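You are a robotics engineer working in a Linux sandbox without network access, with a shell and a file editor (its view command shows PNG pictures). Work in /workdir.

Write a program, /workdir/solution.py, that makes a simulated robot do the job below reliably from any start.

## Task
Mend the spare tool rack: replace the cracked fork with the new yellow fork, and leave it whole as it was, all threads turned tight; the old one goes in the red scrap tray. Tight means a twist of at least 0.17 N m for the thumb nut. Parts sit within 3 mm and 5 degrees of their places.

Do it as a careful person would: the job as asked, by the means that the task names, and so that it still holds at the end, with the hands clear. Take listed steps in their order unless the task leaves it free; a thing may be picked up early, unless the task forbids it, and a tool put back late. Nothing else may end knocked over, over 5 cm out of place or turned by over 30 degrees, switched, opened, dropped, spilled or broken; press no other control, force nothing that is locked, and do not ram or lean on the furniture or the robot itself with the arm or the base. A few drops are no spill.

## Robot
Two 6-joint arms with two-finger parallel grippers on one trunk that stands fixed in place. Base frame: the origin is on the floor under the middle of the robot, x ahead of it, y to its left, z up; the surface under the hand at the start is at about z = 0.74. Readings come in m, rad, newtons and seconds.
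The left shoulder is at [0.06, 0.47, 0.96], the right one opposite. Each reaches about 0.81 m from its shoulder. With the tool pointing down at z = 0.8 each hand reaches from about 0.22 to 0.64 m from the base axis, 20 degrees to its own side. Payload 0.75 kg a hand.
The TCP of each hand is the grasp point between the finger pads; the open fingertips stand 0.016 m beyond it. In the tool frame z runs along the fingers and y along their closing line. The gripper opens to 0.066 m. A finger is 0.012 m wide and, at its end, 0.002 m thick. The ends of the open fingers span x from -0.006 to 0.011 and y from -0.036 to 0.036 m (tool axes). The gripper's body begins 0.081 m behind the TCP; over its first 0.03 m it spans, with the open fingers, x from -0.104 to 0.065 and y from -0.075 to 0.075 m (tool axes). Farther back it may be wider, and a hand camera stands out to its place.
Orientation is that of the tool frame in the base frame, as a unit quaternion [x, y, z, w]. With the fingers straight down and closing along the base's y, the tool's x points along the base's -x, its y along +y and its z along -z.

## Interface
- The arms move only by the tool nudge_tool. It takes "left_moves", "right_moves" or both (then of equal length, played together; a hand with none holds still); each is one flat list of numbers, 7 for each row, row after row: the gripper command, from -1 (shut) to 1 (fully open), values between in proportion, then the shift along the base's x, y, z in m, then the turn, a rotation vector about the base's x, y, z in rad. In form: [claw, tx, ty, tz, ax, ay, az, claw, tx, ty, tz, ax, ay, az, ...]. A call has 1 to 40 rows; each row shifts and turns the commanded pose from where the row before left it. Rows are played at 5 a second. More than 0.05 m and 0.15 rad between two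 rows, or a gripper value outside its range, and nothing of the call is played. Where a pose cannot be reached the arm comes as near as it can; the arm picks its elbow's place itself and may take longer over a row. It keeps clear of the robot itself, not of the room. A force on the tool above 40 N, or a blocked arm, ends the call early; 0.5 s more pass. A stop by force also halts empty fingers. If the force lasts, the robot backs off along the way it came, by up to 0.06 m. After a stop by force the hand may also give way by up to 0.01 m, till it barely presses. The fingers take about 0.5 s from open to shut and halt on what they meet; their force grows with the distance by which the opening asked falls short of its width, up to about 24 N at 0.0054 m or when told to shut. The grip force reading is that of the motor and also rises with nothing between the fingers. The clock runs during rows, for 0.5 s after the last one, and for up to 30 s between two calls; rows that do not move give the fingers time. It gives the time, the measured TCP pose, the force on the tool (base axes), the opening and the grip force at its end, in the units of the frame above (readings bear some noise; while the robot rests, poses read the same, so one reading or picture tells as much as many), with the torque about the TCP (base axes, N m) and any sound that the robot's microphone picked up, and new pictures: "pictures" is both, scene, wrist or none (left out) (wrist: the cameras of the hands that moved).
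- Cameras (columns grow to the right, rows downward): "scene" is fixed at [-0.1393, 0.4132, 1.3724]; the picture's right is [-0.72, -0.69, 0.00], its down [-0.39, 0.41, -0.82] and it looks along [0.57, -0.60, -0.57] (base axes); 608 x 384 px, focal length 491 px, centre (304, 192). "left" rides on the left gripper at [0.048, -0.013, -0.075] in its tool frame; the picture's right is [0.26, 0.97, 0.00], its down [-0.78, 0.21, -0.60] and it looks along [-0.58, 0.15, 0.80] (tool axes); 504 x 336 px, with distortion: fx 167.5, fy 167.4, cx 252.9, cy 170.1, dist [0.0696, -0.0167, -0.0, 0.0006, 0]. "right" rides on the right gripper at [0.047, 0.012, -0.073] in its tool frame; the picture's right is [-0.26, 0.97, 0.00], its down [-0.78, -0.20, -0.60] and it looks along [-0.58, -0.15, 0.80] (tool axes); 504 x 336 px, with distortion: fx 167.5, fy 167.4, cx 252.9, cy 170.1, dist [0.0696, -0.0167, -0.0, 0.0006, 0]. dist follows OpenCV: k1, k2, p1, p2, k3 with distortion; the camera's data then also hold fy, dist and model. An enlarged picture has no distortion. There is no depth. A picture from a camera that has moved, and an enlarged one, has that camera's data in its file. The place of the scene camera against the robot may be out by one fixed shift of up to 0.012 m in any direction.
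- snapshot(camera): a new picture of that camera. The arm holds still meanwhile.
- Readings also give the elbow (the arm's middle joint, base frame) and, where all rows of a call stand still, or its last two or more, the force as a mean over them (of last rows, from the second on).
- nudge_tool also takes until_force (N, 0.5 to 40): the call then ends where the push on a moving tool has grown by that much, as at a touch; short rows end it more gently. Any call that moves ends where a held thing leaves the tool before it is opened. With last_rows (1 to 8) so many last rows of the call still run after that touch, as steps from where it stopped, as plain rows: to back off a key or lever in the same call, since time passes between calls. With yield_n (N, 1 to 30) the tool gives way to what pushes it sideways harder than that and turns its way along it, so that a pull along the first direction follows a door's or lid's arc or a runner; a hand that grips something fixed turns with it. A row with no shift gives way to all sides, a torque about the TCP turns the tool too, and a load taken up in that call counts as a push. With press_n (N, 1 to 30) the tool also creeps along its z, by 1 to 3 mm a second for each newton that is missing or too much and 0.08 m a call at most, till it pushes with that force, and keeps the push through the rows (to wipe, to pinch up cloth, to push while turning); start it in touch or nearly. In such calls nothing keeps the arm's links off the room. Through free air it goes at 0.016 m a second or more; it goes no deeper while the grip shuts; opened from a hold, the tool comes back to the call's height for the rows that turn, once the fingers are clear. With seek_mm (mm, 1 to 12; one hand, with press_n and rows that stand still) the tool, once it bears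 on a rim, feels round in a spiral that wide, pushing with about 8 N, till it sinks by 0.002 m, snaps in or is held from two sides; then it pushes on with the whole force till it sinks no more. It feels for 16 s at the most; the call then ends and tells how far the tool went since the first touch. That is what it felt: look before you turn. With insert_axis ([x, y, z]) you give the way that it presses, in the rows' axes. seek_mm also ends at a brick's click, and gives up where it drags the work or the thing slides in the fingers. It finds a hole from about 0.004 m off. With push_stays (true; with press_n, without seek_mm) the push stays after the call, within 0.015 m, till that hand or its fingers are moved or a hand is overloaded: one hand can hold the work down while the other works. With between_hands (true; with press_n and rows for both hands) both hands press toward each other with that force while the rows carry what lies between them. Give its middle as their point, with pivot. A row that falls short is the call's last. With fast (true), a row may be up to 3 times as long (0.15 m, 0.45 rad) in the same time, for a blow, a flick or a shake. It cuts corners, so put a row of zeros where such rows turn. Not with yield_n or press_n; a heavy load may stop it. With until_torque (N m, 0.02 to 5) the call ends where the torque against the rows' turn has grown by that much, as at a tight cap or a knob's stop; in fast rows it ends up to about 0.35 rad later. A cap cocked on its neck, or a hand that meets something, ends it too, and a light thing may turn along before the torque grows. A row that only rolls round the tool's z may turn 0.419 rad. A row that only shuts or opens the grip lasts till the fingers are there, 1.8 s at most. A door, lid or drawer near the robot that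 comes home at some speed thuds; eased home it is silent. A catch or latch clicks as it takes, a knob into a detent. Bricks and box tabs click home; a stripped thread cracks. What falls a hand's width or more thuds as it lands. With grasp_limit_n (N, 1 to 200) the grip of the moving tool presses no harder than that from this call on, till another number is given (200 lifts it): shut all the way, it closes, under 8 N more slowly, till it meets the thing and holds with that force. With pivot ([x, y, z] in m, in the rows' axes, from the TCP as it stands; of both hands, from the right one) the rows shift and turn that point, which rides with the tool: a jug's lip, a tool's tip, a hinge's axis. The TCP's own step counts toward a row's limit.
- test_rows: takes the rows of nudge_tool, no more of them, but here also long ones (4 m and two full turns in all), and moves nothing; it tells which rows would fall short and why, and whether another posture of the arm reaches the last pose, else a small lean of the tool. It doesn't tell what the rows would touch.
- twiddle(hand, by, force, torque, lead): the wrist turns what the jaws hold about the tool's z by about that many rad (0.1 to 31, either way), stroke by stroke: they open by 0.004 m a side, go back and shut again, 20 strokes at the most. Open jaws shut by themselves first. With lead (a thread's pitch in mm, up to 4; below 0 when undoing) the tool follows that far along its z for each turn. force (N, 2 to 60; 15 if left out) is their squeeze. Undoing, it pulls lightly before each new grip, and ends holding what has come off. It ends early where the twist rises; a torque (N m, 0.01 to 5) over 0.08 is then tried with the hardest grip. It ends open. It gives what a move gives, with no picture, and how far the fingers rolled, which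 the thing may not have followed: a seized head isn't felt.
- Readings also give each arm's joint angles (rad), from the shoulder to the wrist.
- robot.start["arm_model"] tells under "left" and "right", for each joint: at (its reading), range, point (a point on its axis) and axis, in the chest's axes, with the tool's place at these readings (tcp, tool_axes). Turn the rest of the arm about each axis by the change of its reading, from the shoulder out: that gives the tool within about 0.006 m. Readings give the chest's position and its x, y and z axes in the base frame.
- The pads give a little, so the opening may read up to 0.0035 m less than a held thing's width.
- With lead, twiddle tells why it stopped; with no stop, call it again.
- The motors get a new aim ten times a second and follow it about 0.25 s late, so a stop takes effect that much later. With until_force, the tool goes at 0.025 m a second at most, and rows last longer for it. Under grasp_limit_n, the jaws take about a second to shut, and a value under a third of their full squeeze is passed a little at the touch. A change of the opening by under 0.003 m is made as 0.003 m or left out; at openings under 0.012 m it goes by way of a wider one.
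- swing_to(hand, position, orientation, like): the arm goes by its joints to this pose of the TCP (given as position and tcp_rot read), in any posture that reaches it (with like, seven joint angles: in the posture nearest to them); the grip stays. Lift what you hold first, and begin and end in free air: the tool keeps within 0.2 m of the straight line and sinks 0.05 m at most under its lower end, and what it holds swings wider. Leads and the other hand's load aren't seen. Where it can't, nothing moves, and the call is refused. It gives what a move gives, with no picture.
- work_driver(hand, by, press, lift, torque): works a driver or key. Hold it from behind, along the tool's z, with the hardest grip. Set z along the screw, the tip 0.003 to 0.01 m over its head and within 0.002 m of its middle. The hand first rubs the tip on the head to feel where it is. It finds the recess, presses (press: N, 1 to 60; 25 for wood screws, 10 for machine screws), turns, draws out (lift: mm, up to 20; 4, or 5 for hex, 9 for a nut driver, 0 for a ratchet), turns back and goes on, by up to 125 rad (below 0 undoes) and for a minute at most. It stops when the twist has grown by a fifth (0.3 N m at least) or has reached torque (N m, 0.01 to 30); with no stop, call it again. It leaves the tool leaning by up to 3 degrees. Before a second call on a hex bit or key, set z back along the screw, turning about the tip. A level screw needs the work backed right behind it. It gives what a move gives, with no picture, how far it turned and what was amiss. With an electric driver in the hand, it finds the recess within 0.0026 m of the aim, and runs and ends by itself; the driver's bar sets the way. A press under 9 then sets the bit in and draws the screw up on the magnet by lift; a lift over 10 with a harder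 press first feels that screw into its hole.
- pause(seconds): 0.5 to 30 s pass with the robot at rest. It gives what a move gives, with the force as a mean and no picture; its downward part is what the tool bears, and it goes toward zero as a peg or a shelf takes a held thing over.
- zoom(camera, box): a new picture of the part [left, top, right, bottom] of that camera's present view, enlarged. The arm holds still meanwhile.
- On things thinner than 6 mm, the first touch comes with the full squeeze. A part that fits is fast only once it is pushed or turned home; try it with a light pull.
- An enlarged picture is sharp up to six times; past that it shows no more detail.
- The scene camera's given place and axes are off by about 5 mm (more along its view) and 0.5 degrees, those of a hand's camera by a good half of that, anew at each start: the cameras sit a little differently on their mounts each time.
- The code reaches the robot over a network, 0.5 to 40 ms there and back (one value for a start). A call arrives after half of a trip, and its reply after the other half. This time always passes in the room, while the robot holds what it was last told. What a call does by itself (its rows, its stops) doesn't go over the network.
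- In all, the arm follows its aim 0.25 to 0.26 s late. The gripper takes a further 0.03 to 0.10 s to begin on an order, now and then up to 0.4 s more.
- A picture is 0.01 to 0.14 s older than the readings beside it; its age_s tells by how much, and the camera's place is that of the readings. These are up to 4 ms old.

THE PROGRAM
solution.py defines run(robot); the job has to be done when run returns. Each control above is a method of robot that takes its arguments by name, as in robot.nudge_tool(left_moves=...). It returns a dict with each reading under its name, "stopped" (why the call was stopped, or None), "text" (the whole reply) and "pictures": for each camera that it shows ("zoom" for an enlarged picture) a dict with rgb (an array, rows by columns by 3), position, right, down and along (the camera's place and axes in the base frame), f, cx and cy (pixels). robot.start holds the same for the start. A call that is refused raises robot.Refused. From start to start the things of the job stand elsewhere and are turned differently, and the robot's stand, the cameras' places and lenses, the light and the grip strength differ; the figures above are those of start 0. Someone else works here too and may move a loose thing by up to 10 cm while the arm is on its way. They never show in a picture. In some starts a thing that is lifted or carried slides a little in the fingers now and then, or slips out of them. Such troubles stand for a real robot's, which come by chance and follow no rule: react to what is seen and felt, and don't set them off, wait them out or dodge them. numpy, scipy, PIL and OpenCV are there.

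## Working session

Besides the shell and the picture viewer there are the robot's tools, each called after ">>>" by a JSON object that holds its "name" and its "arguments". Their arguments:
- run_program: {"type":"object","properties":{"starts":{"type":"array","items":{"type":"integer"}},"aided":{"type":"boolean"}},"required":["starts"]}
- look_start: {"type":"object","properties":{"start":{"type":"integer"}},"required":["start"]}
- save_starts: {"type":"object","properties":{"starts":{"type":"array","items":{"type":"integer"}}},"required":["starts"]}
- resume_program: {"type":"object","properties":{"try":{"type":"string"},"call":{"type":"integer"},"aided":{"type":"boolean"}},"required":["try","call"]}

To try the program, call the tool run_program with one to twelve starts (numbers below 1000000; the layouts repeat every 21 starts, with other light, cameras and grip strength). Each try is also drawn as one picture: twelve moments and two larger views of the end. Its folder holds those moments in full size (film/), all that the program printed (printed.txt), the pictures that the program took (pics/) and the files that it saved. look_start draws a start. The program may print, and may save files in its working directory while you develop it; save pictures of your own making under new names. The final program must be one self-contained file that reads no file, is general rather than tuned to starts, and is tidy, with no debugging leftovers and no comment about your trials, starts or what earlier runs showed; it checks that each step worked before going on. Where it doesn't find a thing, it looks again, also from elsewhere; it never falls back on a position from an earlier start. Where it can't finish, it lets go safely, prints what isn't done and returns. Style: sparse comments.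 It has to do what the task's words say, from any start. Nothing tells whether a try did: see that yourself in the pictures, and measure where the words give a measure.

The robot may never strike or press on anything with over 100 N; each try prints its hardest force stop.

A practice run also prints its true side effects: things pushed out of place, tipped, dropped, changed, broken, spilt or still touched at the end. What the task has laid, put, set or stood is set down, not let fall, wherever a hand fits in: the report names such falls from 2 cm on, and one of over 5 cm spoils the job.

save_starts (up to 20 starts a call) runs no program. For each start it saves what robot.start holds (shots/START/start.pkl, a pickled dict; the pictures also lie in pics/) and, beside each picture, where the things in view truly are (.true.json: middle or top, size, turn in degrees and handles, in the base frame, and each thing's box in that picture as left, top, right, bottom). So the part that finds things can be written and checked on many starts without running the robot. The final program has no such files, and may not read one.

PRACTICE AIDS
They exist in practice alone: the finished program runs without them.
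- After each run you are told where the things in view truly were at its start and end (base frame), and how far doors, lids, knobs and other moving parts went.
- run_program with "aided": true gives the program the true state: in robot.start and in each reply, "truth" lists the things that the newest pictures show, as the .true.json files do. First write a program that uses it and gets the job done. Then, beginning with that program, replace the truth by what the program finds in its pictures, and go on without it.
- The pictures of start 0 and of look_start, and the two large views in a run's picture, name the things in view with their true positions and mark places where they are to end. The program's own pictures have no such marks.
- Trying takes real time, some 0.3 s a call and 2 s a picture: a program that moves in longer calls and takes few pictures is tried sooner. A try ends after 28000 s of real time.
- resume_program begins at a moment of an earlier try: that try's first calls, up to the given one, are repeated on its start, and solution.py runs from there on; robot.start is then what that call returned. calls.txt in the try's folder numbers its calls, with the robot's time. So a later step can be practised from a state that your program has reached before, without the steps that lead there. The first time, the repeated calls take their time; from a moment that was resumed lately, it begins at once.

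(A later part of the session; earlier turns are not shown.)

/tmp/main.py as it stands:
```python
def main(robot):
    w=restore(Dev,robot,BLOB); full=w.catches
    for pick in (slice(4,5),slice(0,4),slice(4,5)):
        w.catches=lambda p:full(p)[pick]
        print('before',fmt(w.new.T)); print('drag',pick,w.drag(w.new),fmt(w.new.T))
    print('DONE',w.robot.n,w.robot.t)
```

```bash
cd /workdir; cat src/world.py
```

```text
from collections import namedtuple
from find import *
from plan import *

TABLE_AREA = (-.25, .11, -.5, .37)
# How far the hand can lean either way before one of its cameras meets the table (degrees).
TILTS = (-30, 46)
# How far a part may be from where it is thought to be.
LOOSE, IN_HAND = spread_of(.005, .005, .003, .015, .015, .06), spread_of(.003, .001, .003, .05, .1, .03)
ON_STUD, IN_FORK = spread_of(.0003, .0003, .003, .002, .002, .002), spread_of(.008, .001, .001, .01, .03, .001)
HANGING, BY_THE_ENDS = spread_of(.005, .005, .004, .04, .04, .001), spread_of(.003, .001, .003, .03, .02, .03)


class Grasp(namedtuple('Grasp', 'hand T width')):
    """A hand, the pose of its fingertips on a part, and the part's width there."""

    @property
    def opening(self):
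        return min(self.width + .012, OPEN)


class Part:
    def __init__(self, name, meshes, home=None, width=0., grip=(0, 0, 0), depth=0., turns=(0,)):
        self.name, self.meshes, self.home, self.width = name, meshes, home, width
        self.grip, self.depth, self.turns = shift(*grip), depth, turns
        self.T, self.mounted, self.hold, self.lie = home, home is not None, None, 0

    @property
    def height(self):
        return max(m.verts[:, 2].max() for m in self.meshes)

    @property
    def hand(self):
        return self.hold and self.hold.hand

    @property
    def pose(self):
        return self.hand.tip @ inv(self.hold.T) if self.hold else self.T

    def rest(self, lie):
        self.lie = lie

    def items(self, T=np.eye(4)):
        return [(m, T) for m in self.meshes]

    def grasp(self, hand, tilt, azimuth=0):
        return Grasp(hand, self.grip @ tool((0, 0, 0), azimuth, tilt) @ shift(z=self.depth), self.width)


class Nut(Part):
    """A thumb nut; its frame stays level, and lie counts the quarter turns by which it has tipped over."""

    def __init__(self, y):
        super().__init__('thumb nut', [NUT], shift(0, y, FORK_H + STRIP_H), .022, depth=.002)
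        self.stroke, self.tight = None, True
        self.rest(0)

    def rest(self, lie):
        self.lie, self.meshes, self.grip = lie, [NUT_SHAPES[lie]], shift(z=(.009, .0105, .0075)[lie])
        self.turns = range(0, 360, 180 if lie == 1 else 15)

    def grasp(self, hand, tilt, azimuth=0):
        """By its rim or, across a nut that lies on its side, by its two ends."""
        grasp = super().grasp(hand, tilt, azimuth)
        ends = self.lie == 1 and abs(azimuth % 180 - 90) < 45
        return Grasp(hand, shift(-.002) @ grasp.T, .014) if ends else grasp

    def tipping_grasps(self, hands):
        """Grasps that lean as far toward the nut's top as the table allows."""
        return [self.grasp(hand, tilt, a + 180 * (tilt > 0)) for tilt in TILTS[::-1]
                for a in ([0] if self.lie == 1 else self.turns) for hand in hands]

    def tip_up(self):
        T = self.hold.T
        T = NUT_LIES[self.lie - 1] @ inv(NUT_LIES[self.lie]) @ turn(z=-np.arctan2(-T[1, 2], -T[0, 2])) @ T
        self.hold = self.hold._replace(T=T)
        self.rest(self.lie - 1)


class World(Rig):
    """What is known of the rack and the loose parts, in the frame of the cracked fork's station."""

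    def __init__(self, robot):
        super().__init__(robot)
        self.middle, self.orange = 0., {}
        self.old = Part('cracked fork', [OLD_FORK], shift(), .064, (-.005, 0, .0045))
        self.new = Part('new fork', [FORK], shift(), .064, (-.005, 0, .0045))
        self.strip = Part('clamp strip', DRILLED_STRIP, shift(0, 0, FORK_H), .062, (0, 0, .0045), 0, (0, 180))
        self.nuts = [Nut(STUD_Y), Nut(-STUD_Y)]
        self.holder = Part('tool holder', HOLDER, shift(SEAT_X), .03, (0, 0, .023), .008)
        self.tray = Part('scrap tray', TRAY)
        self.new.T, self.new.mounted = None, False
        self.parts = [self.old, self.new, self.strip, *self.nuts, self.holder, self.tray]

    def items(self, wanted):
        """The rack's fixed meshes and those of the wanted parts, with their poses."""
        out = [(m, shift(0, self.middle)) for m in (RAIL, BASE, TABLE_TOP)] + [(STUD, shift(0, y)) for y in (STUD_Y, -STUD_Y)]
        for y in self.middle + np.array([-PITCH, 0, PITCH]):
            out += station(y) if abs(y) > .01 else []
        return out + [item for p in self.parts if p.pose is not None and wanted(p) for item in p.items(p.pose)]

    def held(self, hand):
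        return [item for p in self.parts if p.hand is hand for item in p.items(inv(p.hold.T))]

    def in_hand(self, hand):
        return next((p for p in self.parts if p.hand is hand), None)

    def other(self, hand):
        return self.hands[hand is self.hands[0]]

    def room(self, hand, *skip, alone=False, other_at=None):
        parts = self.items(lambda p: p.hand is not hand and p not in skip) + [(PLATFORM, hand.base)]
        parts += [(m, shift(0, self.middle) @ L) for m, L in KEEP_OUT]
        if not alone:
            other = self.other(hand)
            q = other.q if other_at is None else other_at
            parts += [(m, other.tip_at(q)) for m in BODY_BOXES + [JAWS]] + [(FOREARM_BOX, other.base @ other.frames(q)[2])]
        return Room(parts)

    def open_room(self, hand, *skip):
        """The room once the other hand has made way, if it can."""
        return self.room(hand, *skip, alone=not self.held(self.other(hand)))

    def look(self, hand, least=.5):
        return hand.locate(self.items(lambda p: p.mounted), self.held(hand), least=least) > least

    def around(self, hand, part):
        """Everything but the part, as the hand's camera would see it."""
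        hands = [hand] + [part.hand] * (part.hand is self.other(hand))
        jaws = [(m, h.tip @ L) for h in hands for m, L in fingers(h.width)]
        return self.items(lambda p: p is not part) + [(SHADE, shift(0, self.middle))] + jaws

    def close_up(self, hand, items, margin):
        P = apply(inv(hand.tip @ hand.mount), points_of(items))
        uv = P[:, :2] / np.maximum(P[:, 2:], .02)
        pad = margin / max(P[:, 2].min(), .04)
        low, high = np.clip([uv.min(0) - pad, uv.max(0) + pad], (-1.3, -1.), (1.3, .8)) * 168 + (252, 169)
        half = np.clip(max((high - low) / (3, 2)), 50, 150) * np.array([1.5, 1])
        centre = np.clip((low + high) / 2, half, (504, 336) - half)
        return hand.look([int(v) for v in np.r_[centre - half, centre + half]])

    def measure(self, hand, part, spread, margin=.012, firm=False):
        """The part's pose by a close picture, and how well that fits; a farther pose has to fit clearly better."""
        views = [(self.close_up(hand, part.items(part.pose), margin), hand.tip @ hand.mount)]
        others, pivot = self.around(hand, part), part.hold.T if part.hold else part.grip
        refit = lambda T, scale, *reaches: fit(views, part.items(), T, spread * scale, others, reaches, pivot)[:2]
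        better = lambda old, new: new if new[1] > old[1] + .08 else old
        best = refit(part.pose, .05, 8, 4, 3)
        best = better(refit(part.pose, 1e-6, 4), best) if firm else best
        best = better(best, refit(part.pose, 1, 30, 16, 8, 4, 3))
        # The holder's rings look alike, so it is also sought at other heights and leans.
        for lean in (0, -.2, .2, -.4, .4) if part is self.holder and part.hold else ():
            if not lean or best[1] < .45:
                seeds = [part.pose @ shift(x, 0, z) @ pivot @ turn(y=lean) @ inv(pivot)
                         for x in (0, -.004, .004) for z in np.linspace(-.008, .008, 5)]
                T = max((refit(seed, 1, 12, 8, 4, 3) for seed in seeds), key=lambda found: found[1])[0]
                best = better(best, refit(T, 1, 8, 6, 4, 3))
        return best

    def travel(self, hand, T, width=None):
        for _ in range(3):
            hand.anchor()
            load = points_of(self.held(hand))
            path = self.room(hand).route(hand, T, max(hand.width, width or 0), load)
            done = hand.follow(joint_path([hand.q] + path, .016) if len(load) else path)
            self.check_hold(hand)
            if done:
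                if gap(hand.tip, T)[0] > .008:
                    hand.swing(path[-1] - hand.lag(path[-1], 0))
                if width is not None:
                    hand.grip(width)
                return
        raise Trouble(f'the {hand.name} arm is blocked')

    def check_hold(self, hand):
        for part in self.parts:
            if part.hand is hand and hand.width < .4 * part.hold.width:
                part.T, part.hold, hand.load = part.pose, None, 0.
                raise Lost(part)

    def withdraw(self, hand):
        self.travel(hand, hand.base @ stand_by(hand))

    def make_way(self, hand):
        other = self.other(hand)
        if not self.held(other) and gap(other.read, stand_by(other))[0] > .08:
            self.withdraw(other)

    def find_rack(self, hand):
        forks = [(FORK, shift(0, k * PITCH)) for k in (-1, 0, 1)]
        side, other = -hand.sign, self.other(hand)
        if other.name in self.orange:
            poses = [inv(hand.base) @ tool((x, self.middle + side * y, z), 15 * hand.sign, tilt)
                     for x, y, z, tilt in ((-.18, .05, .18, 30), (-.22, .1, .17, 40), (-.17, .12, .2, 20), (-.26, .03, .15, 50))]
        else:
            poses = [tool((x, side * y, z), 0, tilt) for x, y, z, tilt in
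                     ((.29, .13, 1.06, 28), (.25, .25, 1.09, 20), (.3, 0, 1.06, 35), (.24, .13, 1.1, 15), (.3, .35, 1.08, 35))]
        calibrated = False
        for q in [hand.solve(T @ inv(TIP)) for T in poses]:
            if q[2] < LIMITS[2, 0] or not hand.swing(q):
                continue
            calibrated = calibrated or hand.calibrate()
            if not calibrated:
                continue
            view, best = hand.look(FULL), (.55, None)
            C, jaws = hand.read @ TIP @ hand.mount, [(m, hand.read @ TIP @ L) for m, L in fingers(hand.width)]
            for score, T in candidates(view, C, forks, RAIL_Z, (.15, .75, -.5, .5), np.radians(np.arange(-72, 73, 4)), jaws):
                if score > .12:
                    G, share, _ = fit([(view, C)], rack_parts(), T, spread_of(*[.02] * 3, *[.06] * 3), jaws, (24, 16, 10, 6, 3))
                    best = max(best, (share, G), key=first)
            if best[1] is None:
                continue
            reds = np.array([redness(view, C, best[1] @ L) for _, L in forks])
            if np.isnan(reds).any() or reds.max() < np.median(reds) + .12:
                continue
            self.middle = (1 - reds.argmax()) * PITCH
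            hand.base = inv(level(best[1], RAIL_Z) @ shift(0, -self.middle))
            seen = hand.base @ best[1] @ shift(0, -self.middle)
            if hand.locate(self.items(lambda p: p.mounted), view=view, guess=seen) > .55:
                self.orange[hand.name] = (reds.max() + np.median(reds)) / 2
                if other.name not in self.orange:
                    other.base = hand.base
                return True
        hand.swing(hand.solve(stand_by(hand)))
        return False

    def survey(self, hand, count):
        """Look at the rack from those postures in which the hand's pose is the least certain."""
        room = self.room(hand)
        poses = [tool((-.05, self.middle, 0), a * hand.sign, tilt) @ turn(z=roll) @ shift(z=-back)
                 for a in (-25, 15, 55) for tilt, back in ((12, .15), (35, .16), (58, .14)) for roll in (-1.2, 0, 1.2)]
        poses = [T for T in poses if room.rate(hand, [T], OPEN) >= 1 and room.clearance(hand, hand.joints(T), OPEN) > .03]
        for _ in range(min(count, len(poses))):
            doubts = [hand.doubt(hand.solve(inv(hand.base) @ T @ inv(TIP)) - hand.x[6:12]) for T in poses]
            T = poses.pop(int(np.argmax(doubts)))
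            if hand.joints(T) is not None:
                self.travel(hand, T)
                self.look(hand, .6)

    def spot(self, hand, part, view):
        """Look for a loose part on the table in a picture."""
        C, others = hand.tip @ hand.mount, self.around(hand, part)
        yaws = np.radians(np.arange(0, 360 / len(part.turns), 5)) if part not in self.nuts else [0.]
        hiding = [item for item in others if item[0] is not TABLE_TOP]
        best = 1.15, None
        for score, T in candidates(view, C, part.items(), TABLE_Z, TABLE_AREA, yaws, hiding):
            if score < .3:
                break
            G, share, _ = fit([(view, C)], part.items(), T, spread_of(.008, .008, .002, .01, .01, .08), others, (10, 6, 3))
            self.trace(f'spot {score:.2f} {share:.2f}', hand, hand.tip, part)
            if part in (self.old, self.new) and (redness(view, C, G) > self.orange[hand.name]) != (part is self.old):
                continue
            best = max(best, (score + share * (share > .4), G), key=first)
        if best[1] is not None:
            part.T = level(best[1], TABLE_Z)
        return best[1] is not None

    def look_for(self, hands, part, place):
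        """Look for a part from above a place on the table."""
        rooms = {hand: self.open_room(hand) for hand in hands}
        for tilt, azimuth, hand in product((0, 10, 20, 30, 40), (0, 30, 60), hands):
            T = tool((*place, TABLE_Z), azimuth * hand.sign, tilt) @ shift(z=-.22 / np.cos(np.radians(tilt)))
            if rooms[hand].rate(hand, [T], OPEN) > .7:
                self.make_way(hand)
                self.travel(hand, T, None if self.held(hand) else OPEN)
                return self.spot(hand, part, hand.look(FULL))
        return False

    def search(self, hands, part):
        """Look over the table, at the last known place first, until a loose part is found."""
        near = np.array([-.17, self.middle]) if part.T is None else part.T[:2, 3]
        places, part.T = [np.clip(near, (-.19, -.42), (0, .3))], None
        part.rest(0)
        for xs, y0 in (((-.17, -.04), -.36), ((-.22, -.1, .02), -.28)):
            grid = [(x, y + self.middle) for x in xs for y in np.arange(y0, .33, .16) if x < -.09 or abs(y) > .16]
            places += sorted(grid, key=lambda p: np.linalg.norm(p - near))
        for place in places:
            for again in range(4):
                if not self.look_for(hands, part, place):
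                    break
                place, moved = part.T[:2, 3], np.linalg.norm(part.T[:2, 3] - place)
                if again and moved < .015:
                    if part in self.nuts:
                        self.examine(hands, part)
                    return
        raise Gone(f'the {part.name} is not to be seen')

    def examine(self, hands, nut):
        """Tell from close pictures whether a nut stands, lies on its side or lies on its head."""
        guesses, seen = [(0, 0), (2, 0)] + [(1, a) for a in np.radians(np.arange(0, 360, 20))], {}
        for tilt, azimuth, hand in product((35, 20, 5, 48), (0, 45, -45, 90, -90), hands):
            T = tool(nut.T[:3, 3], azimuth * hand.sign, tilt) @ shift(z=-.055)
            if len(seen) < 3 and azimuth * hand.sign not in seen and self.open_room(hand).rate(hand, [T], OPEN) > .3:
                self.make_way(hand)
                self.travel(hand, T, None if self.held(hand) else OPEN)
                place = shift(*self.measure(hand, nut, LOOSE)[0][:2, 3], TABLE_Z)
                view, others = self.close_up(hand, nut.items(place), .012), self.around(hand, nut)
                seen[azimuth * hand.sign] = [match_nut(view, hand.tip @ hand.mount, place @ turn(z=yaw), lie, others)
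                                             for lie, yaw in guesses]
        if seen:
            best = np.argmax([sum(found[k][0] for found in seen.values()) for k in range(len(guesses))])
            nut.T = level(max((found[best] for found in seen.values()), key=first)[1], TABLE_Z)
            nut.rest(guesses[best][0])
            self.trace(f'true lie {nut.lie}', hand, hand.tip, nut)


class Gone(Trouble):
    pass


class Lost(Trouble):
    def __init__(self, part):
        super().__init__(f'the {part.name} is not where it should be')
        self.part = part


def stand_by(hand):
    return tool((.26, -.36 * hand.sign, 1.07), 0, 10)


def off_the_table(G, table=TABLE_Z):
    """The fingertips' pose, brought to a height and a lean that the table allows."""
    tilt = np.degrees(np.arctan2(-G[2, 0], -G[2, 2]))
    return raised(G, max(table + .002 - G[2, 3], 0)) @ turn(y=np.radians(tilt - np.clip(tilt, *TILTS)))


def level(T, z):
    return shift(*T[:2, 3], z) @ turn(z=np.arctan2(T[1, 0], T[0, 0]))
```

```bash
cd /workdir; cat src/eye.py src/find.py src/plan.py
```

```text
from arm import *
from model import *

FULL, WIDE, TIPS = (20, 0, 484, 309), (60, 10, 444, 266), (170, 90, 340, 203)
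TIP = shift(.003, 0, .016)
# What the motors' readings may be off by: the rack's pose, the joints' zeros, their give, and a local rest.
DOUBT = np.array([.02, .02, .006, .005, .005, .06] + [.03] * 6 + [.01, .05, .03, .03] + [.0006] * 3 + [.002] * 3)


def tool(p, azimuth=0, tilt=0):
    """Pose of the fingertips at p, the hand leaning by tilt toward -x turned by azimuth (degrees)."""
    return pose(None, p) @ turn(z=np.radians(azimuth)) @ turn(y=np.pi - np.radians(tilt))


class Hand(Arm):
    """An arm that learns from its camera where its fingertips truly are in the rack's frame."""

    def __init__(self, rig, name):
        super().__init__(rig, name)
        self.mount, self.base = inv(self.read @ TIP) @ View(rig.robot.start['pictures'][name]).T, np.eye(4)
        self.x, self.P, self.seen_at = np.zeros(len(DOUBT)), np.diag(DOUBT ** 2), self.q

    def tip_at(self, q, x=None):
        x = self.x if x is None else x
        give = np.r_[0, x[12:16], 0] * self.torques(q, (0, 0, -1), .1)
        return twist(x[:6]) @ self.base @ self.fk(q + x[6:12] + give) @ TIP @ twist(x[16:] * self.nearness(q))

    def nearness(self, q):
        return np.exp(-np.sum(np.square(q - self.seen_at)) / .3)

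    @property
    def tip(self):
        return self.tip_at(self.q)

    def joints(self, T):
        """The joint readings that put the fingertips at T, or None."""
        aim = inv(twist(self.x[:6]) @ self.base)
        exact = self.solve(aim @ T @ inv(TIP))
        if exact[2] < LIMITS[2, 0] - .05:
            return None
        q = exact - self.x[6:12]
        for _ in range(2):
            q = q + exact - self.solve(aim @ self.tip_at(q) @ inv(TIP))
        return q if (q > LIMITS[:, 0]).all() and (q < LIMITS[:, 1]).all() else None

    def path(self, poses):
        out = [self.joints(T) for T in poses]
        if any(q is None for q in out):
            raise Trouble('a pose is out of reach')
        return out

    def line(self, T, step=.02, start=None):
        start = self.tip if start is None else start
        d, a = gap(start, T)
        n = int(max(d / step, a / (6 * step))) + 1
        return [between(start, T, (k + 1) / n) for k in range(n)]

    def move(self, T, step=.02, **options):
        return self.follow(self.path(self.line(T, step)), **options)

    def settle(self, T, tolerance=.0008, point=(0, 0, 0), tries=6):
        """Move to T in free air until a point of the hand is within the tolerance."""
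        miss = lambda: np.linalg.norm(apply(self.tip, point) - apply(T, point))
        for _ in range(tries):
            self.anchor()
            if miss() < tolerance and gap(self.tip, T)[1] < 15 * tolerance:
                break
            self.move(T, .006 if miss() < .03 else .02, learn=.35 if miss() < .03 else 0, slack=tolerance / 2)
        return miss()

    def sink(self, T, tolerance=.0007):
        """Come down onto T in free air, so that the joints can go on downward without turning back."""
        for _ in range(4):
            self.move(raised(T, .005), .004, learn=.2)
            self.anchor()
            self.move(T, .003, learn=.4)
            if np.linalg.norm((self.tip - T)[:3, 3] * (1, 1, .3)) < tolerance:
                break

    def look(self, box=WIDE):
        """An enlarged picture, with fresh readings, since the arms creep while they rest."""
        self.rig.call('pause', seconds=.5)
        return View(self.rig.robot.zoom(camera=self.name, box=list(box))['pictures']['zoom'])

    def calibrate(self):
        view, parts = self.look(TIPS), fingers(self.width)
        along = self.mount[:3, 2]
        for seed in (0, .006, -.006, .012, -.012):
            K, share, _ = fit([(view, self.mount)], parts, pose(None, seed * along), spread_of(*[.005] * 3, *[.003] * 3),
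                              reaches=(36, 24, 12, 6, 3, 3), pivot=self.mount)
            if share > .8:
                self.mount = inv(K) @ self.mount
                return True
        return False

    def jacobian(self, q):
        back = inv(self.tip_at(q))
        return np.array([untwist(back @ self.tip_at(q, self.x + 1e-5 * e)) / 1e-5 for e in np.eye(len(DOUBT))]).T

    def doubt(self, q):
        J = self.jacobian(q)
        return np.sqrt(np.diag(J @ self.P @ J.T) @ [1, 1, 1, .01, .01, .01])

    def locate(self, parts, held=(), view=None, least=.55, guess=None):
        """Correct the hand's own pose by a picture of the rack; returns how well the picture fitted."""
        view = view or self.look()
        keep = np.r_[np.ones(16), np.full(6, .9 * self.nearness(self.q))]
        self.x, self.P = self.x * keep, self.P * np.outer(keep, keep) + np.diag((1 - keep ** 2) * DOUBT ** 2)
        self.seen_at = self.q
        T, J = self.tip, self.jacobian(self.q)
        S = J @ self.P @ J.T
        others = [(m, T @ L) for m, L in fingers(self.width) + list(held)]
        sure = guess is not None or self.doubt(self.q) < .003
        for reaches in [(10, 5, 3)] * int(sure) + [(30, 20, 12, 6, 3), (50, 36, 24, 16, 10, 6, 3)]:
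            G, share, left = fit([(view, T @ self.mount)], parts, np.eye(4), S, others, reaches, T, guess)
            if share > least:
                gain = self.P @ J.T @ np.linalg.inv(S)
                self.x = self.x + gain @ untwist(inv(T) @ inv(G) @ T)
                self.P = self.P - gain @ (S - left) @ gain.T
                break
        return share


class Rig:
    def __init__(self, robot):
        self.robot = robot
        self.hands = [Hand(self, name) for name in ('left', 'right')]

    def call(self, control, **arguments):
        try:
            reply = getattr(self.robot, control)(**arguments)
        except self.robot.Refused as refusal:
            raise Trouble(f'the robot refuses: {refusal}') from None
        for hand in self.hands:
            hand.note(reply)
        return reply
from model import *

CELL, UNSEEN = .0025, .3


def likeness(view, look, hidden):
    """How much each pixel looks like the material rather than like the table, from 0 to 1."""
    table = ~hidden & (view.yellow > .2) & (view.yellow < .7)
    lighter, redder, warmer = (image - (np.median(image[table]) if table.any() else 0)
                               for image in (view.bright, view.red - .6 * view.yellow, view.red + view.yellow))
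    if look == RED:
        like = (redder - .12) / .12
    elif look == DARK:
        like = np.minimum((-warmer - .1) / .15, (.3 - lighter) / .2)
    else:
        like = np.minimum((view.yellow + .3 * np.clip(lighter, 0, 1) - .52) / .2, (1. - view.red) / .2)
    return np.where(hidden, UNSEEN, np.clip(like, 0, 1)).astype(np.float32)


def stencil(parts, yaw):
    """Kernel that weighs the parts, seen from above, against a band around them."""
    size = int(max(np.linalg.norm(apply(L, m.verts)[:, :2], axis=1).max() for m, L in parts) / CELL) + 12
    inner = np.zeros((2 * size + 1,) * 2, np.uint8)
    for mesh, L in parts:
        P = apply(turn(z=yaw) @ L, mesh.verts)[:, :2] / CELL + size
        for face in mesh.faces:
            cv2.fillPoly(inner, [np.round(P[face] * 16).astype(np.int32)], 1, shift=4)
    band = cv2.dilate(inner, None, iterations=max(4, int(np.sqrt(inner.sum()) / 5) - 1)) - inner
    inner = cv2.erode(inner, np.ones((2, 2), np.uint8))
    return (inner / inner.sum() - band / band.sum()).astype(np.float32)


def candidates(view, C, parts, z, area, yaws, others=()):
    """Scores and poses, best first, at which level parts with their base at height z match the picture."""
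    index, _ = render(view, [(m, inv(C) @ L) for m, L in others])
    hidden = cv2.dilate((index >= 0).astype(np.uint8), np.ones((7, 7), np.uint8)) > 0
    xs, ys = np.arange(*area[:2], CELL), np.arange(*area[2:], CELL)
    height = z + .6 * max(m.verts[:, 2].max() for m, _ in parts)
    P = apply(inv(C), np.stack([*np.meshgrid(xs, ys), np.full((len(ys), len(xs)), height)], -1))
    uv = np.clip(view.project(P), -10, 2000).astype(np.float32)
    plan = cv2.remap(likeness(view, parts[0][0].look, hidden), uv[..., 0], uv[..., 1], cv2.INTER_LINEAR,
                     borderValue=UNSEEN)
    scores = np.array([cv2.filter2D(plan, -1, stencil(parts, yaw), borderType=cv2.BORDER_CONSTANT) for yaw in yaws])
    best, out = scores.max(0), []
    for _ in range(3):
        j, i = np.unravel_index(best.argmax(), best.shape)
        out.append((best[j, i], shift(xs[i], ys[j], z) @ turn(z=yaws[scores[:, j, i].argmax()])))
        best[max(j - 8, 0):j + 9, max(i - 8, 0):i + 9] = -1
    return out


def bore_contrast(view, T):
    """How dark the bore shows in the nearer end of a nut at T in the camera's frame."""
    a, end = np.linspace(0, 2 * np.pi, 16, endpoint=False), .014 * (T[:3, 2] @ T[:3, 3] < 0)
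    rings = np.array([np.c_[r * np.cos(a), r * np.sin(a), np.full(16, end)] for r in (.001, .002, .004, .005)])
    light = map_coordinates(view.bright, view.project(apply(T, rings)).T[::-1], order=1, mode='nearest').mean(0)
    return light[2:].mean() - light[:2].mean()


def match_nut(view, C, T, lie, others):
    """How well a nut that lies in this way near T explains a close picture, and its pose."""
    fits = [fit([(view, C)], [(NUT_SHAPES[lie], shift())], shift(*step) @ T, spread_of(.005, .005, .003, .01, .01, .2),
                others, (12, 8, 4, 3), shift(z=.009)) for step in ((0, 0), (.003, 0), (-.003, 0), (0, .003), (0, -.003))]
    G, share, _ = max(fits, key=lambda found: found[1])
    return share + .3 * bore_contrast(view, inv(C) @ G @ NUT_LIES[lie]), G


def redness(view, C, T):
    """The hue of the plate of a fork at T: the redder, the higher."""
    spots = np.array([(x, y, FORK_H) for x in (-.034, -.028, -.022, -.016) for y in (-.026, -.019, -.012, .012, .019, .026)])
    uv = view.project(apply(inv(C) @ T, spots))
    red, yellow = (map_coordinates(im, uv.T[::-1], order=1, mode='constant') for im in (view.red, view.yellow))
    seen = yellow > .45
    return np.median(red[seen] / yellow[seen]) if seen.sum() > 3 else np.nan
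from itertools import cycle, islice, product
from eye import *


def shell(mesh, step=.018):
    """Points on the surface of a mesh's bounding box."""
    low, high = mesh.verts.min(0), mesh.verts.max(0)
    P = np.stack(np.meshgrid(*[np.linspace(a, b, int((b - a) / step) + 2) for a, b in zip(low, high)]), -1).reshape(-1, 3)
    return P[((P == low) | (P == high)).any(1)]


def points_of(parts):
    return np.concatenate([np.zeros((0, 3))] + [apply(L, shell(m)) for m, L in parts])


BODY_BOXES = [box(*size, UNKNOWN) for size in ((-25, 31, -75, 75, -124, -97), (-115, -25, -24, 24, -166, -108),
                                                (31, 62, -26, 26, -116, -86), (-35, 35, -35, 35, -250, -124))]
BODY = np.concatenate([shell(m, step) for m, step in zip(BODY_BOXES, (.016, .02, .012, .03))])
JAWS, FOREARM_BOX = box(-26, 25, -50, 50, -97, 0, UNKNOWN), box(-30, 330, -35, 35, -35, 35, UNKNOWN)
FINGER_POINTS = np.concatenate([shell(box(*size, UNKNOWN), step) for size, step in (
    ((-10, 7, 1, 9, -15.1, -15), .016), ((-16, 10, 3, 16, -30.1, -30), .016), ((-26, 25, 4, 27, -97, -54), .022))])
# The instruction board behind the rack and the neighbouring job to its right.
KEEP_OUT = [(box(0, 100, -220, 220, -130, 350, UNKNOWN), shift(.076) @ turn(y=.48)),
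            (box(55, 200, -220, 220, -105, -40, UNKNOWN), np.eye(4)),
            (box(-250, 300, -900, -470, -105, 30, UNKNOWN), np.eye(4))]
PLATFORM = box(-300, 185, -800, 800, 0, 835, UNKNOWN)


class Room:
    """Obstacles as boxes, and an arm's distance from them."""

    def __init__(self, parts):
        low, high = (np.array([f(m.verts, axis=0) for m, _ in parts]) for f in (np.min, np.max))
        back = np.array([inv(L) for _, L in parts])
        self.axes = back[:, :3, :3].reshape(-1, 3).T.astype(np.float32)
        self.offset = (back[:, :3, 3] - (low + high) / 2).ravel().astype(np.float32)
        self.half = ((high - low) / 2).ravel().astype(np.float32)

    def distance(self, P):
        d = (np.abs(P.astype(np.float32) @ self.axes + self.offset) - self.half).reshape(len(P), -1, 3)
        outside = np.maximum(d, 0)
        square = np.einsum('ijk,ijk->ij', outside, outside).min(1, initial=1)
        return np.sqrt(square) if square.all() else np.sqrt(square) + np.minimum(d.max(2).min(1), 0)

    def clearance(self, hand, q, width, extra=()):
        """Least distance of the hand, its forearm and extra points of the hand from the obstacles."""
        T, F = hand.tip_at(q), hand.frames(q)
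        jaw = FINGER_POINTS + (0, width / 2, 0)
        P = apply(T, np.concatenate([jaw, jaw * (1, -1, 1), BODY, np.reshape(extra, (-1, 3))]))
        forearm = apply(T @ inv(F[5] @ shift(HAND) @ WRIST_TO_TOOL @ TIP), np.linspace(F[2][:3, 3], F[3][:3, 3], 8))
        d = self.distance(np.concatenate([P, forearm]))
        return min(2 * d[:2 * len(jaw)].min(), d[2 * len(jaw):-8].min(), d[-8:].min() - .04)

    def rate(self, hand, poses, width):
        """Above 0 if the hand can take all these poses; 1 if it does so with ease."""
        score = 1.
        for T in poses:
            q = hand.joints(T)
            if q is None:
                return 0.
            score = min(score, (q[2] - LIMITS[2, 0]) / .2, (q - LIMITS[:, 0]).min() / .2, (LIMITS[:, 1] - q).min() / .2,
                        (self.clearance(hand, q, width) - .003) / .01)
            if score <= 0:
                return 0.
        return score

    def route(self, hand, T, width, extra=()):
        """Joint path to T that keeps clear of the obstacles."""
        goal = hand.path([T])[0]
        tips = np.array([(x, y * (width / 2 + .002), 0) for x in (-.005, .005) for y in (-1, 1)])
        extra = np.concatenate([tips, np.reshape(extra, (-1, 3))])
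        ends = [(q, self.clearance(hand, q, width, extra) - .001) for q in (hand.q, goal)]
        need = lambda q: min(.015, *[room + .15 * np.linalg.norm((q - end) * LEVERS) for end, room in ends])
        best = -.008, None
        for poses in detours(hand.tip, T):
            path = joint_path([q for q in (hand.q, *map(hand.joints, poses), goal) if q is not None])
            spare = 1.
            for q in path:
                spare = min(spare, self.clearance(hand, q, width, extra) - need(q))
                if spare <= best[0]:
                    break
            if spare >= 0:
                return path
            best = max(best, (spare, path), key=first)
        if best[1] is None:
            raise Trouble('there is no free way')
        return best[1]


def detours(start, goal):
    """Poses to go by: first higher ones nearer to the robot, then any."""
    lift = lambda A, x, z: shift(min(x - A[0, 3], 0), 0, max(z - A[2, 3], 0)) @ A
    for x, z in [(1, -1)] + [(x, z) for z in (-.06, -.02, .03, .08, .13, .18) for x in (1, -.16, -.21)]:
        legs = [[lift(A, 1, z), A @ shift(z=-.05), lift(A, x, -1) if x < 0 else shift(-.04) @ A] for A in (start, goal)]
        for A, B in product(*legs):
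            yield A, lift(A, x, z), lift(B, x, z), B
    for near, far, last in np.random.default_rng(0).uniform((-.1, -.1, 0), (.05, .1, .15), (500, 3, 3)):
        yield shift(*near / 2) @ start, shift(*2 * far) @ between(start, goal, .5), shift(*last / 2) @ goal


def joint_path(stops, step=.025):
    path = []
    for a, b in zip(stops, stops[1:]):
        length = max(np.linalg.norm((b - a) * LEVERS), abs(b - a).max() * step / .12)
        if length > 1e-4:
            path += list(np.linspace(a, b, int(length / step) + 2)[1:])
    return path or stops[-1:]
```

```bash
cd /workdir; cat src/arm.py src/model.py src/main.py src/top.txt src/dev.py src/head.py src/main_dev.py mk.sh res.py pic.py
```

```text
import numpy as np
from scipy.spatial.transform import Rotation as Rot
from vis import *

UPPER, FOREARM, HAND = np.array([.06, 0, .3]), .3, .1997
LIMITS = np.array([[-3.0, 3.0], [-1.75, 1.17], [.5, 3.0], [-2.9, 2.9], [.15, 2.12], [-3.0, 3.0]])
STIFFNESS = np.array([43, 265, 227, 78, 37, 10.4])
LEVERS = np.array([.55, .55, .4, .2, .2, .05])
WRIST_TO_TOOL = turn(y=np.pi / 2)
OPEN = .066


class Trouble(Exception):
    pass


def between(A, B, t):
    v = Rot.from_matrix(B[:3, :3] @ A[:3, :3].T).as_rotvec()
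    return pose(turn(*t * v)[:3, :3] @ A[:3, :3], A[:3, 3] + t * (B[:3, 3] - A[:3, 3]))


def gap(A, B):
    d = untwist(inv(A) @ B)
    return np.linalg.norm(d[:3]), np.linalg.norm(d[3:])


class Chain:
    def __init__(self, name):
        self.name, self.sign = name, -1 if name == 'left' else 1
        self.shoulder = np.array([.06, -.47 * self.sign, .96])

    def frames(self, q):
        s = self.sign
        steps = [turn(y=q[1]), shift(*UPPER) @ turn(y=q[2] - np.pi / 2), shift(FOREARM) @ turn(x=s * q[3]),
                 turn(y=q[4]), turn(x=s * q[5])]
        out = [pose(None, self.shoulder) @ turn(z=s * q[0])]
        for step in steps:
            out.append(out[-1] @ step)
        return out

    def fk(self, q):
        return self.frames(q)[-1] @ shift(HAND) @ WRIST_TO_TOOL

    def torques(self, q, force, reach=HAND):
        """Joint torques of a force (base axes) that acts this far from the wrist."""
        F, s = self.frames(q), self.sign
        axes = [s * F[0][:3, 2], F[1][:3, 1], F[2][:3, 1], s * F[3][:3, 0], F[4][:3, 1], s * F[5][:3, 0]]
        return (np.cross(apply(F[5], (reach, 0, 0)) - np.array(F)[:, :3, 3], force) * axes).sum(1)

    def solve(self, T):
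        v = T[:3, 3] - HAND * T[:3, 2] - self.shoulder
        upper, offset = np.linalg.norm(UPPER), np.arctan2(UPPER[0], UPPER[2])
        bend = np.arccos(np.clip((v @ v - upper ** 2 - FOREARM ** 2) / (2 * upper * FOREARM), -1, 1))
        rise = np.arctan2(v[2], np.hypot(*v[:2])) \
            + np.arctan2(FOREARM * np.sin(bend), upper + FOREARM * np.cos(bend))
        waist, lean, elbow = np.arctan2(v[1], v[0]), np.pi / 2 - rise - offset, bend + offset
        A = (inv(turn(z=waist) @ turn(y=lean + elbow - np.pi / 2)) @ T @ inv(WRIST_TO_TOOL))[:3, :3]
        return np.array([self.sign * waist, lean, elbow, self.sign * np.arctan2(A[1, 0], -A[2, 0]),
                         np.arccos(np.clip(A[0, 0], -1, 1)), self.sign * np.arctan2(A[0, 1], A[0, 2])])


class Arm(Chain):
    """Steers an arm by its joints, making up for their sag and friction."""

    def __init__(self, rig, name):
        super().__init__(name)
        self.rig, self.claw, self.load = rig, 1., 0.
        self.trim = np.zeros((2, 6))
        self.note(rig.robot.start)
        self.cmd, self.nudges = self.q.copy(), 0

    def note(self, reply):
        get = lambda key: reply[f'{self.name}_{key}']
        self.read = pose(Rot.from_quat(get('tcp_rot')).as_matrix(), get('position'))
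        self.q, self.width, self.force = self.solve(self.read), get('width'), np.array(get('ft_force'))
        self.torque = np.array(get('torque'))

    def lag(self, q, way):
        """How far each joint stays beyond its command when it goes up (1), down (-1) or stands (0)."""
        lever = self.torques(q, (0, 0, -1), .1)
        middle = MM * (np.array([0, -2, 7, 0, 0, 0]) + np.array([0, 53, 0, 60, 30, 0]) * lever)
        half = MM * (np.array([2.3, 5, 9, 4, 5.5, 4.5]) + np.array([0, 30, 0, 0, 0, 0]) * abs(lever))
        weight = self.torques(q, (0, 0, -self.load)) / STIFFNESS
        return middle + weight - way * half + (1 + way) / 2 * self.trim[0] + (1 - way) / 2 * self.trim[1]

    def swing(self, q):
        """Go to q by the joints; False if the robot refuses, as it does close to the other hand."""
        T = self.fk(q)
        try:
            self.rig.call('swing_to', hand=self.name, position=T[:3, 3].tolist(), like=np.insert(q, 2, 0).tolist(),
                          orientation=Rot.from_matrix(T[:3, :3]).as_quat().tolist())
        except Trouble:
            return False
        self.cmd, self.nudges = q.copy(), 0
        return True

    def anchor(self):
        """Give the command afresh, since small errors add up from one nudge to the next."""
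        if self.nudges > 4:
            self.swing(self.cmd)

    def play(self, steps, **options):
        """Play (joint command, opening) steps; False if the robot stopped early."""
        rows, last = [], self.fk(self.cmd)
        for q, width in steps:
            T = self.fk(q)
            d, a = T[:3, 3] - last[:3, 3], Rot.from_matrix(T[:3, :3] @ last[:3, :3].T).as_rotvec()
            n = int(max(np.linalg.norm(d) / .048, np.linalg.norm(a) / .145)) + 1
            self.claw = self.claw if width is None else float(np.clip(2 * width / OPEN - 1, -1, 1))
            rows += [([self.claw, *np.round(d / n, 7), *np.round(a / n, 7)], q)] * n
            last = T
        for k in range(0, len(rows), 40):
            flat = [float(x) for row, _ in rows[k:k + 40] for x in row]
            reply = self.rig.call('nudge_tool', **{self.name + '_moves': flat}, pictures='none', **options)
            self.cmd, self.nudges = rows[k:k + 40][-1][1].copy(), self.nudges + 1
            if reply['stopped']:
                print(f'{self.name} hand: {reply["stopped"]}')
                self.cmd = self.q.copy()
                self.swing(self.q - self.lag(self.q, 0))
                return False
        return True

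    def steps(self, path, force=(0, 0, 0), slack=.0003):
        """Commands that take the joints along a path, and the way each joint last went."""
        out, q, way = [], self.q, np.zeros(6)
        for k, aim in enumerate(path):
            ahead = path[min(k + 2, len(path) - 1)] - q
            new = np.where((abs(ahead) * LEVERS > slack) | (way * ahead > 0), np.sign(ahead), 0)
            push = self.torques(aim, force) / STIFFNESS
            if k == 0:
                out.append((q - self.lag(q, new) + push, None))
            way, q = new, np.where(new * (aim - q) > 0, aim, q)
            out.append((q - self.lag(q, way) + push, None))
        return out, way

    def follow(self, path, rest=2, learn=0., force=(0, 0, 0), slack=.0003, width=None, **options):
        steps, way = self.steps(path, force, slack)
        first = [] if width is None else [(self.cmd, width)]
        done = self.play(first + steps + steps[-1:] * rest, **options)
        if done:
            miss = np.clip(self.q - path[-1], -.01, .01)
            self.trim = np.clip(self.trim + learn * miss * [way > 0, way < 0], -.018, .018)
        return done

    def grip(self, width, **options):
        self.play([(self.cmd, width)], **options)
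        return self.width

    def relax(self):
        self.play([(self.q - self.lag(self.q, 0), None)])
from vis import *

# Rack frame: origin between the studs of the middle fork on the rail's top, x to the back, z up.
PITCH, STUD_Y, SEAT_X, TABLE_Z, RAIL_Z = .1085, .022, -.057, -.105, .845
FORK_H, STRIP_H, FLAT, KNOB_Z = .009, .008, .0215, .0776


def fork_mesh(look):
    arc = [(-57 + 19 * np.cos(a), 19 * np.sin(a)) for a in np.linspace(np.pi / 2, .39, 6)]
    half = [(25, 32), (-62, 31.9), (-80, 31.4), (-98, 30.3), (-99.7, 28.5), (-99.7, 24), (-98, 22.3),
            (-74.5, 16.1), (-62, 18.9)] + arc + [(-28, 6.1)]
    return prism(half + [(x, -y) for x, y in half[::-1]], 0, 9, look)


FORK, OLD_FORK = fork_mesh(YELLOW), fork_mesh(ORANGE)
STRIP = box(-9, 9, -31, 31, 0, 8, DARK, .7)
DRILLED_STRIP = [box(-9, 9, -31, 31, 0, 8, DARK, .25)] + [lathe([(3.4, 8), (3.4, 8.05)], BORE, at=(0, y)) for y in (-22, 22)]
NUT = lathe([(7, 0), (7, 4), (11, 4.01), (11, 14)], BRASS, .7)
# From the nut's own frame to a level one on the table, as it stands, lies on its side or lies on its head.
NUT_LIES = [shift(z=h) @ turn(y=k * np.pi / 2) @ shift(z=-.009) for k, h in enumerate((.009, .0105, .005))]
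NUT_SHAPES = [Mesh(apply(L, NUT.verts) / MM, NUT.faces, BRASS, NUT.trust) for L in NUT_LIES]
STUD = lathe([(3, 0), (3, 26.5), (2, 28)], STEEL, 0, 10)
RAIL = box(-33, 25, -154, 154, -99, 0, WHITE, .3)
BASE = box(-37.5, 32, -179, 179, -105, -99, DARK, .3)
HOLDER = [lathe([(15.4, 12), (8.6, 60)], STEEL, .3),
          lathe([(23, 9), (23, 12)], STEEL, .3),
          lathe([(18, -2), (18, 9)], STEEL, 0),
          lathe([(23, -5), (23, -2)], STEEL, 0),
          lathe([(12, -15), (12, -5)], STEEL, 0),
          lathe([(8, 60.5), (7.8, 64.6), (4, 64.61), (4, 74.5), (5.7, 76), (5.7, 79.3), (4, 81.6)], DARK, .5, 12),
          lathe([(17, -42), (17, -20)], DARK, .3),
          lathe([(5, -75), (5, -42)], BRASS, 0, 8)]
SHADE = box(25, 74, -200, 200, -105, -15, DARK, 0)
TABLE_TOP = box(-250, 60, -700, 350, -200, -105, TABLE, 0)
TRAY = [box(-79, 79, -61, 61, 0, 2, RED), box(-79, -75, -61, 61, 0, 25, RED), box(75, 79, -61, 61, 0, 25, RED),
        box(-79, 79, -61, -57, 0, 25, RED), box(-79, 79, 57, 61, 0, 25, RED)]


def station(y, fork=FORK, strip=True, nuts=(-1, 1), holder=True):
    parts = [(STUD, shift(0, y + s * STUD_Y)) for s in (-1, 1) if s not in nuts]
    parts += [(NUT, shift(0, y + s * STUD_Y, FORK_H + STRIP_H)) for s in nuts]
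    parts += [(fork, shift(0, y))] if fork else []
    parts += [(STRIP, shift(0, y, FORK_H))] if strip else []
    return parts + ([(m, shift(SEAT_X, y)) for m in HOLDER] if holder else [])


def rack_parts(**middle):
    return station(0, **middle) + station(PITCH) + station(-PITCH) + [(m, np.eye(4)) for m in (RAIL, BASE, TABLE_TOP)]


def finger_meshes(s):
    flip = lambda ring: [(x, s * y, z) for x, y, z in ring[::s]]
    tip = loft([flip([(-13.1, 3, -14), (13.4, 3, -14), (13.4, 15.9, -14), (-6, 14, -14)]),
                flip([(-2.1, 0, 15.9), (7.7, 0, 16), (7.7, 1.95, 16), (-2.1, 1.95, 15.9)])], FINGER)
    neck = [(-12.5, 3.3, -13), (13, 3.3, -13), (13, 15, -13), (-25, 6, -50), (17, 6, -38), (17, 27, -38), (-20, 25, -50)]
    root = [(-22, 6, -50), (-22, 26, -50)] + [(x, y, z) for x, z in ((18, -35), (28, -42), (28, -52), (20, -82), (-16, -82))
                                              for y in (4, 27)]
    return [tip] + [hull(flip(part), FINGER, 0) for part in (neck, root)]


FINGERS = {s: finger_meshes(s) for s in (-1, 1)}


def fingers(width):
    return [(m, shift(-.003, s * width / 2, -.016)) for s in (-1, 1) for m in FINGERS[s]]
from job import *


def run(robot):
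    job = Job(robot)
    try:
        job.mend()
    except Exception as trouble:
        print(f'Giving up: {trouble}')
        job.give_up()
    print('Not done: ' + '; '.join(job.undone()) if job.undone() else 'The rack is mended.')
"""Replaces the cracked fork of the tool rack.

One hand holds the tool holder aside while the other undoes the thumb nuts, swaps the forks and clamps the new one.
Both hands learn where they truly are by fitting a model of the rack to their cameras' pictures.
"""
class Dev(Job):
    def trace(self,what,hand,G,part):
        s='%3d %5.0f %-9s %s w%.1f'%(self.robot.n,self.robot.t,what,off(hand,G),hand.width*1000)
        if what.split()[0] in TRUE and getattr(self,'rack',None) is not None:
            self.robot.snapshot(camera=hand.name); c={'cracked fork':(-.018,0,.0045),'new fork':(-.018,0,.0045),'clamp strip':(0,0,.004),'thumb nut':(0,0,.007),'tool holder':(0,0,.004)}[part.name]
            P=part.pose@shift(*c); s+=' | %s | %s'%(fmt(P),tru(self,{'new fork':'yellow fork'}.get(part.name,part.name),P[:3,3],.03))
        print(s)
    def persist(self,step,*a):
        t=time.process_time(); name=step.__name__+'_'+'_'.join(getattr(x,'name','').split(' ')[0] for x in a[:1])
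        print('=== %s call %d t %.0f'%(name,self.robot.n,self.robot.t)); dump(self,'%d_%s'%(self.robot.n,name)); super().persist(step,*a)
    def keep(self,hand,part=None,T=None):
        items=self.items(lambda p:p is not part)+(part.items(T) if part else [])+[(m,hand.tip@L) for m,L in fingers(hand.width)]
        CAMS[self.robot.n]=(hand.tip@hand.mount,[(REG[id(m)],L) for m,L in items],hand.tip); pickle.dump(CAMS,open('cams.pkl','wb'))
    def spot(self,hand,part,view):
        ok=super().spot(hand,part,view); print('    spot',self.robot.n,part.name,ok and fmt(part.T)); self.keep(hand); return ok
    def measure(self,hand,part,*a,**k):
        T,share=super().measure(hand,part,*a,**k); self.keep(hand,part,T); print('    measure',self.robot.n,part.name,'%.2f'%share,fmt(inv(part.pose@part.grip)@T@part.grip)); return T,share
    def look(self,hand,least=.5):
        T=hand.tip; share=hand.locate(self.items(lambda p: p.mounted), self.held(hand), least=least); self.keep(hand); print('    look',self.robot.n,'%.2f'%share,off(hand,T)); return share>least
CAMS={}; REG={id(eval(k)):k for k in 'NUT_SHAPES[0] NUT_SHAPES[1] NUT_SHAPES[2] FORK OLD_FORK STRIP NUT STUD RAIL BASE TABLE_TOP'.split()+['HOLDER[%d]'%i for i in range(len(HOLDER))]+['TRAY[%d]'%i for i in range(5)]+['DRILLED_STRIP[%d]'%i for i in range(3)]+['FINGERS[%d][%d]'%(s,i) for s in(-1,1) for i in range(3)]}
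TRUE={'held','lies','pulled','out','parked','down','over','probe','seat','true'}
import builtins, traceback
LOG=[]
def print(*a,**k):
    s=' '.join(str(x) for x in a); LOG.append(s); open('log.txt','a').write(s+'\n')
def run(robot):
    t=time.process_time()
    try: main(robot)
    except Exception as e: print(traceback.format_exc()); LOG.append(repr(e))
    builtins.print(LOG[-1][:200],'| cpu',int(time.process_time()-t))
def _wrap():
    follow,play,swing=Arm.follow,Arm.play,Arm.swing
    def rec(**k): pickle.dump(k,open('servo.pkl','ab'))
    def f(self,path,*a,**k): self._aim=(np.array(path),k); r=follow(self,path,*a,**k); self._aim=None; return r
    def p(self,steps,**k):
        q0,c0,tr=self.q.copy(),self.cmd.copy(),self.trim.copy(); r=play(self,steps,**k)
        rec(n=self.rig.robot.n,t=self.rig.robot.t,name=self.name,q0=q0,c0=c0,trim=tr,steps=np.array([s[0] for s in steps]),q=self.q.copy(),cmd=self.cmd.copy(),aim=getattr(self,'_aim',None),ok=r,load=self.load,force=self.force,width=self.width,text=self.rig.robot.last['text'][:300],tip=self.tip); return r
    def s(self,q):
        q0,c0=self.q.copy(),self.cmd.copy(); r=swing(self,q); rec(n=self.rig.robot.n,t=self.rig.robot.t,name=self.name,q0=q0,c0=c0,q=self.q.copy(),cmd=self.cmd.copy(),swing=True); return r
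    Arm.follow,Arm.play,Arm.swing=f,p,s
_wrap()
import base64, pickle, time, zlib
np.set_printoptions(precision=1, suppress=True, linewidth=170)
def fmt(T):
    v=untwist(T); return '%s %s'%(v[:3]*1000, np.degrees(v[3:]))
def off(a,T):
    return '%s %s'%((a.tip[:3,3]-T[:3,3])*1000, np.degrees(untwist(a.tip@inv(T))[3:]))
class Spy:
    def __init__(self,robot,n=0):
        self.r,self.start,self.Refused,self.n,self.t,self.truth=robot,robot.start,robot.Refused,n,0,{}
        self.last=robot.start
    def __getattr__(self,k):
        def f(**a):
            self.n+=1; r=getattr(self.r,k)(**a); self.t=r.get('time_s',self.t); self.last=r
            if 'sound' in r['text'] or 'heard' in r['text']: print('   SOUND',self.n,[l for l in r['text'].split('\n') if 'sound' in l or 'heard' in l])
            return r
        return f
def truerack(robot):
    f=[t for t in robot.start.get('truth',[]) if t['name']=='cracked fork']
    return pose(None,f[0]['centre'])@turn(z=np.radians(f[0]['yaw']-90))@shift(.018,0,-.004) if f else None
def tru(w,name,near=None,r=.05):
    out=[]
    if getattr(w,'rack',None) is None: return out
    for t in w.robot.last.get('truth',[]):
        if 'centre' not in t: continue
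        c=apply(inv(w.rack),t['centre'])
        if name in t['name'] and (near is None or np.linalg.norm(c[:2]-near[:2])<r):
            out.append('%s yaw %.0f tilt %s'%(c*1000,(t['yaw']-np.degrees(np.arctan2(w.rack[1,0],w.rack[0,0]))-90+180)%360-180,t['tilt']))
    return out
PLAIN=(int,float,bool,str,np.ndarray,np.generic,tuple,dict,type(None))
def dump(w,name=None):
    objs=[w]+w.hands+w.parts
    ix=lambda v:[i for i,x in enumerate(objs) if x is v][0]
    def enc(o): return {k:(('@',ix(v)) if any(v is x for x in objs) else ('G',ix(v.hand),v.T,v.width) if isinstance(v,Grasp) else v) for k,v in o.__dict__.items() if k not in ('_aim','reply','grip','home','width','depth','turns','height') and (isinstance(v,PLAIN) or any(v is x for x in objs))}
    pickle.dump((w.robot.n,[enc(o) for o in objs]),open('ck_%s.pkl'%(name or w.robot.n),'wb'))
def restore(cls,robot,blob):
    n,st=pickle.loads(zlib.decompress(base64.b64decode(blob)))
    spy=Spy(robot,n); fake=dict(robot.start); z=dict(rgb=np.zeros((8,8,3),np.uint8),f=1,cx=1,cy=1,right=[1,0,0],down=[0,1,0],along=[0,0,1],position=[0,0,0])
    fake['pictures']={'left':z,'right':z}
    if 'left_position' not in fake: fake.update(robot.pause(seconds=.5)); fake['pictures']={'left':z,'right':z}; spy.n+=1
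    spy.start=fake; w=cls(spy); objs=[w]+w.hands+w.parts
    for o,d in zip(objs,st):
        for k,v in d.items():
            tag=v[0] if isinstance(v,tuple) and v and isinstance(v[0],str) else None
            setattr(o,k,objs[v[1]] if tag=='@' else Grasp(objs[v[1]],*v[2:]) if tag=='G' else v)
    for h in w.hands: h.note(fake)
    for n in w.nuts: n.rest(n.lie)
    for h in w.hands: h.swing(h.q-h.lag(h.q,0))
    return w
def main(robot):
    w=Dev(Spy(robot)); w.rack=truerack(robot)
    try: w.mend()
    except Exception as e:
        print(traceback.format_exc()); why=repr(e); w.give_up(); print('FAILED',why,w.undone(),w.robot.n,w.robot.t)
    else: print('DONE',w.undone(),w.robot.n,w.robot.t)
python3 build.py vis model arm eye find plan world job head src/dev.py ${1:-/tmp/main.py} && python3 -c "import solution"
import sys,glob,base64,zlib,os,pickle
d=glob.glob(f'runs/{sys.argv[1]}*')[0]; raw=open(f'{d}/ck_{sys.argv[2]}.pkl','rb').read()
print(os.path.basename(d),'call',pickle.loads(raw)[0])
open('/tmp/blob.py','w').write('BLOB="%s"\n'%base64.b64encode(zlib.compress(raw)).decode())
os.system('python3 build.py vis model arm eye find plan world job head src/dev.py /tmp/blob.py /tmp/main.py && python3 -c "import solution"')
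import sys,glob
from mont import mont
run,cols,scale=sys.argv[1],int(sys.argv[2]),float(sys.argv[3]); d=glob.glob(f'runs/{run}*')[0]
calls=[l.split() for l in open(d+'/calls.txt')]
zs=[int(c[0]) for c in calls if c[3] in('zoom',)]; fs=sorted(glob.glob(d+'/pics/*_zoom.png'),key=lambda f:int(f.split('/')[-1].split('_')[0]))
zs=zs[len(zs)-len(fs):]
pick=[min(zip(zs,fs),key=lambda p:abs(p[0]-int(n))) for n in sys.argv[4:]]
print([(z,f.split('/')[-1]) for z,f in pick]); mont([f for _,f in pick],'pics/a.png',cols,scale)
```

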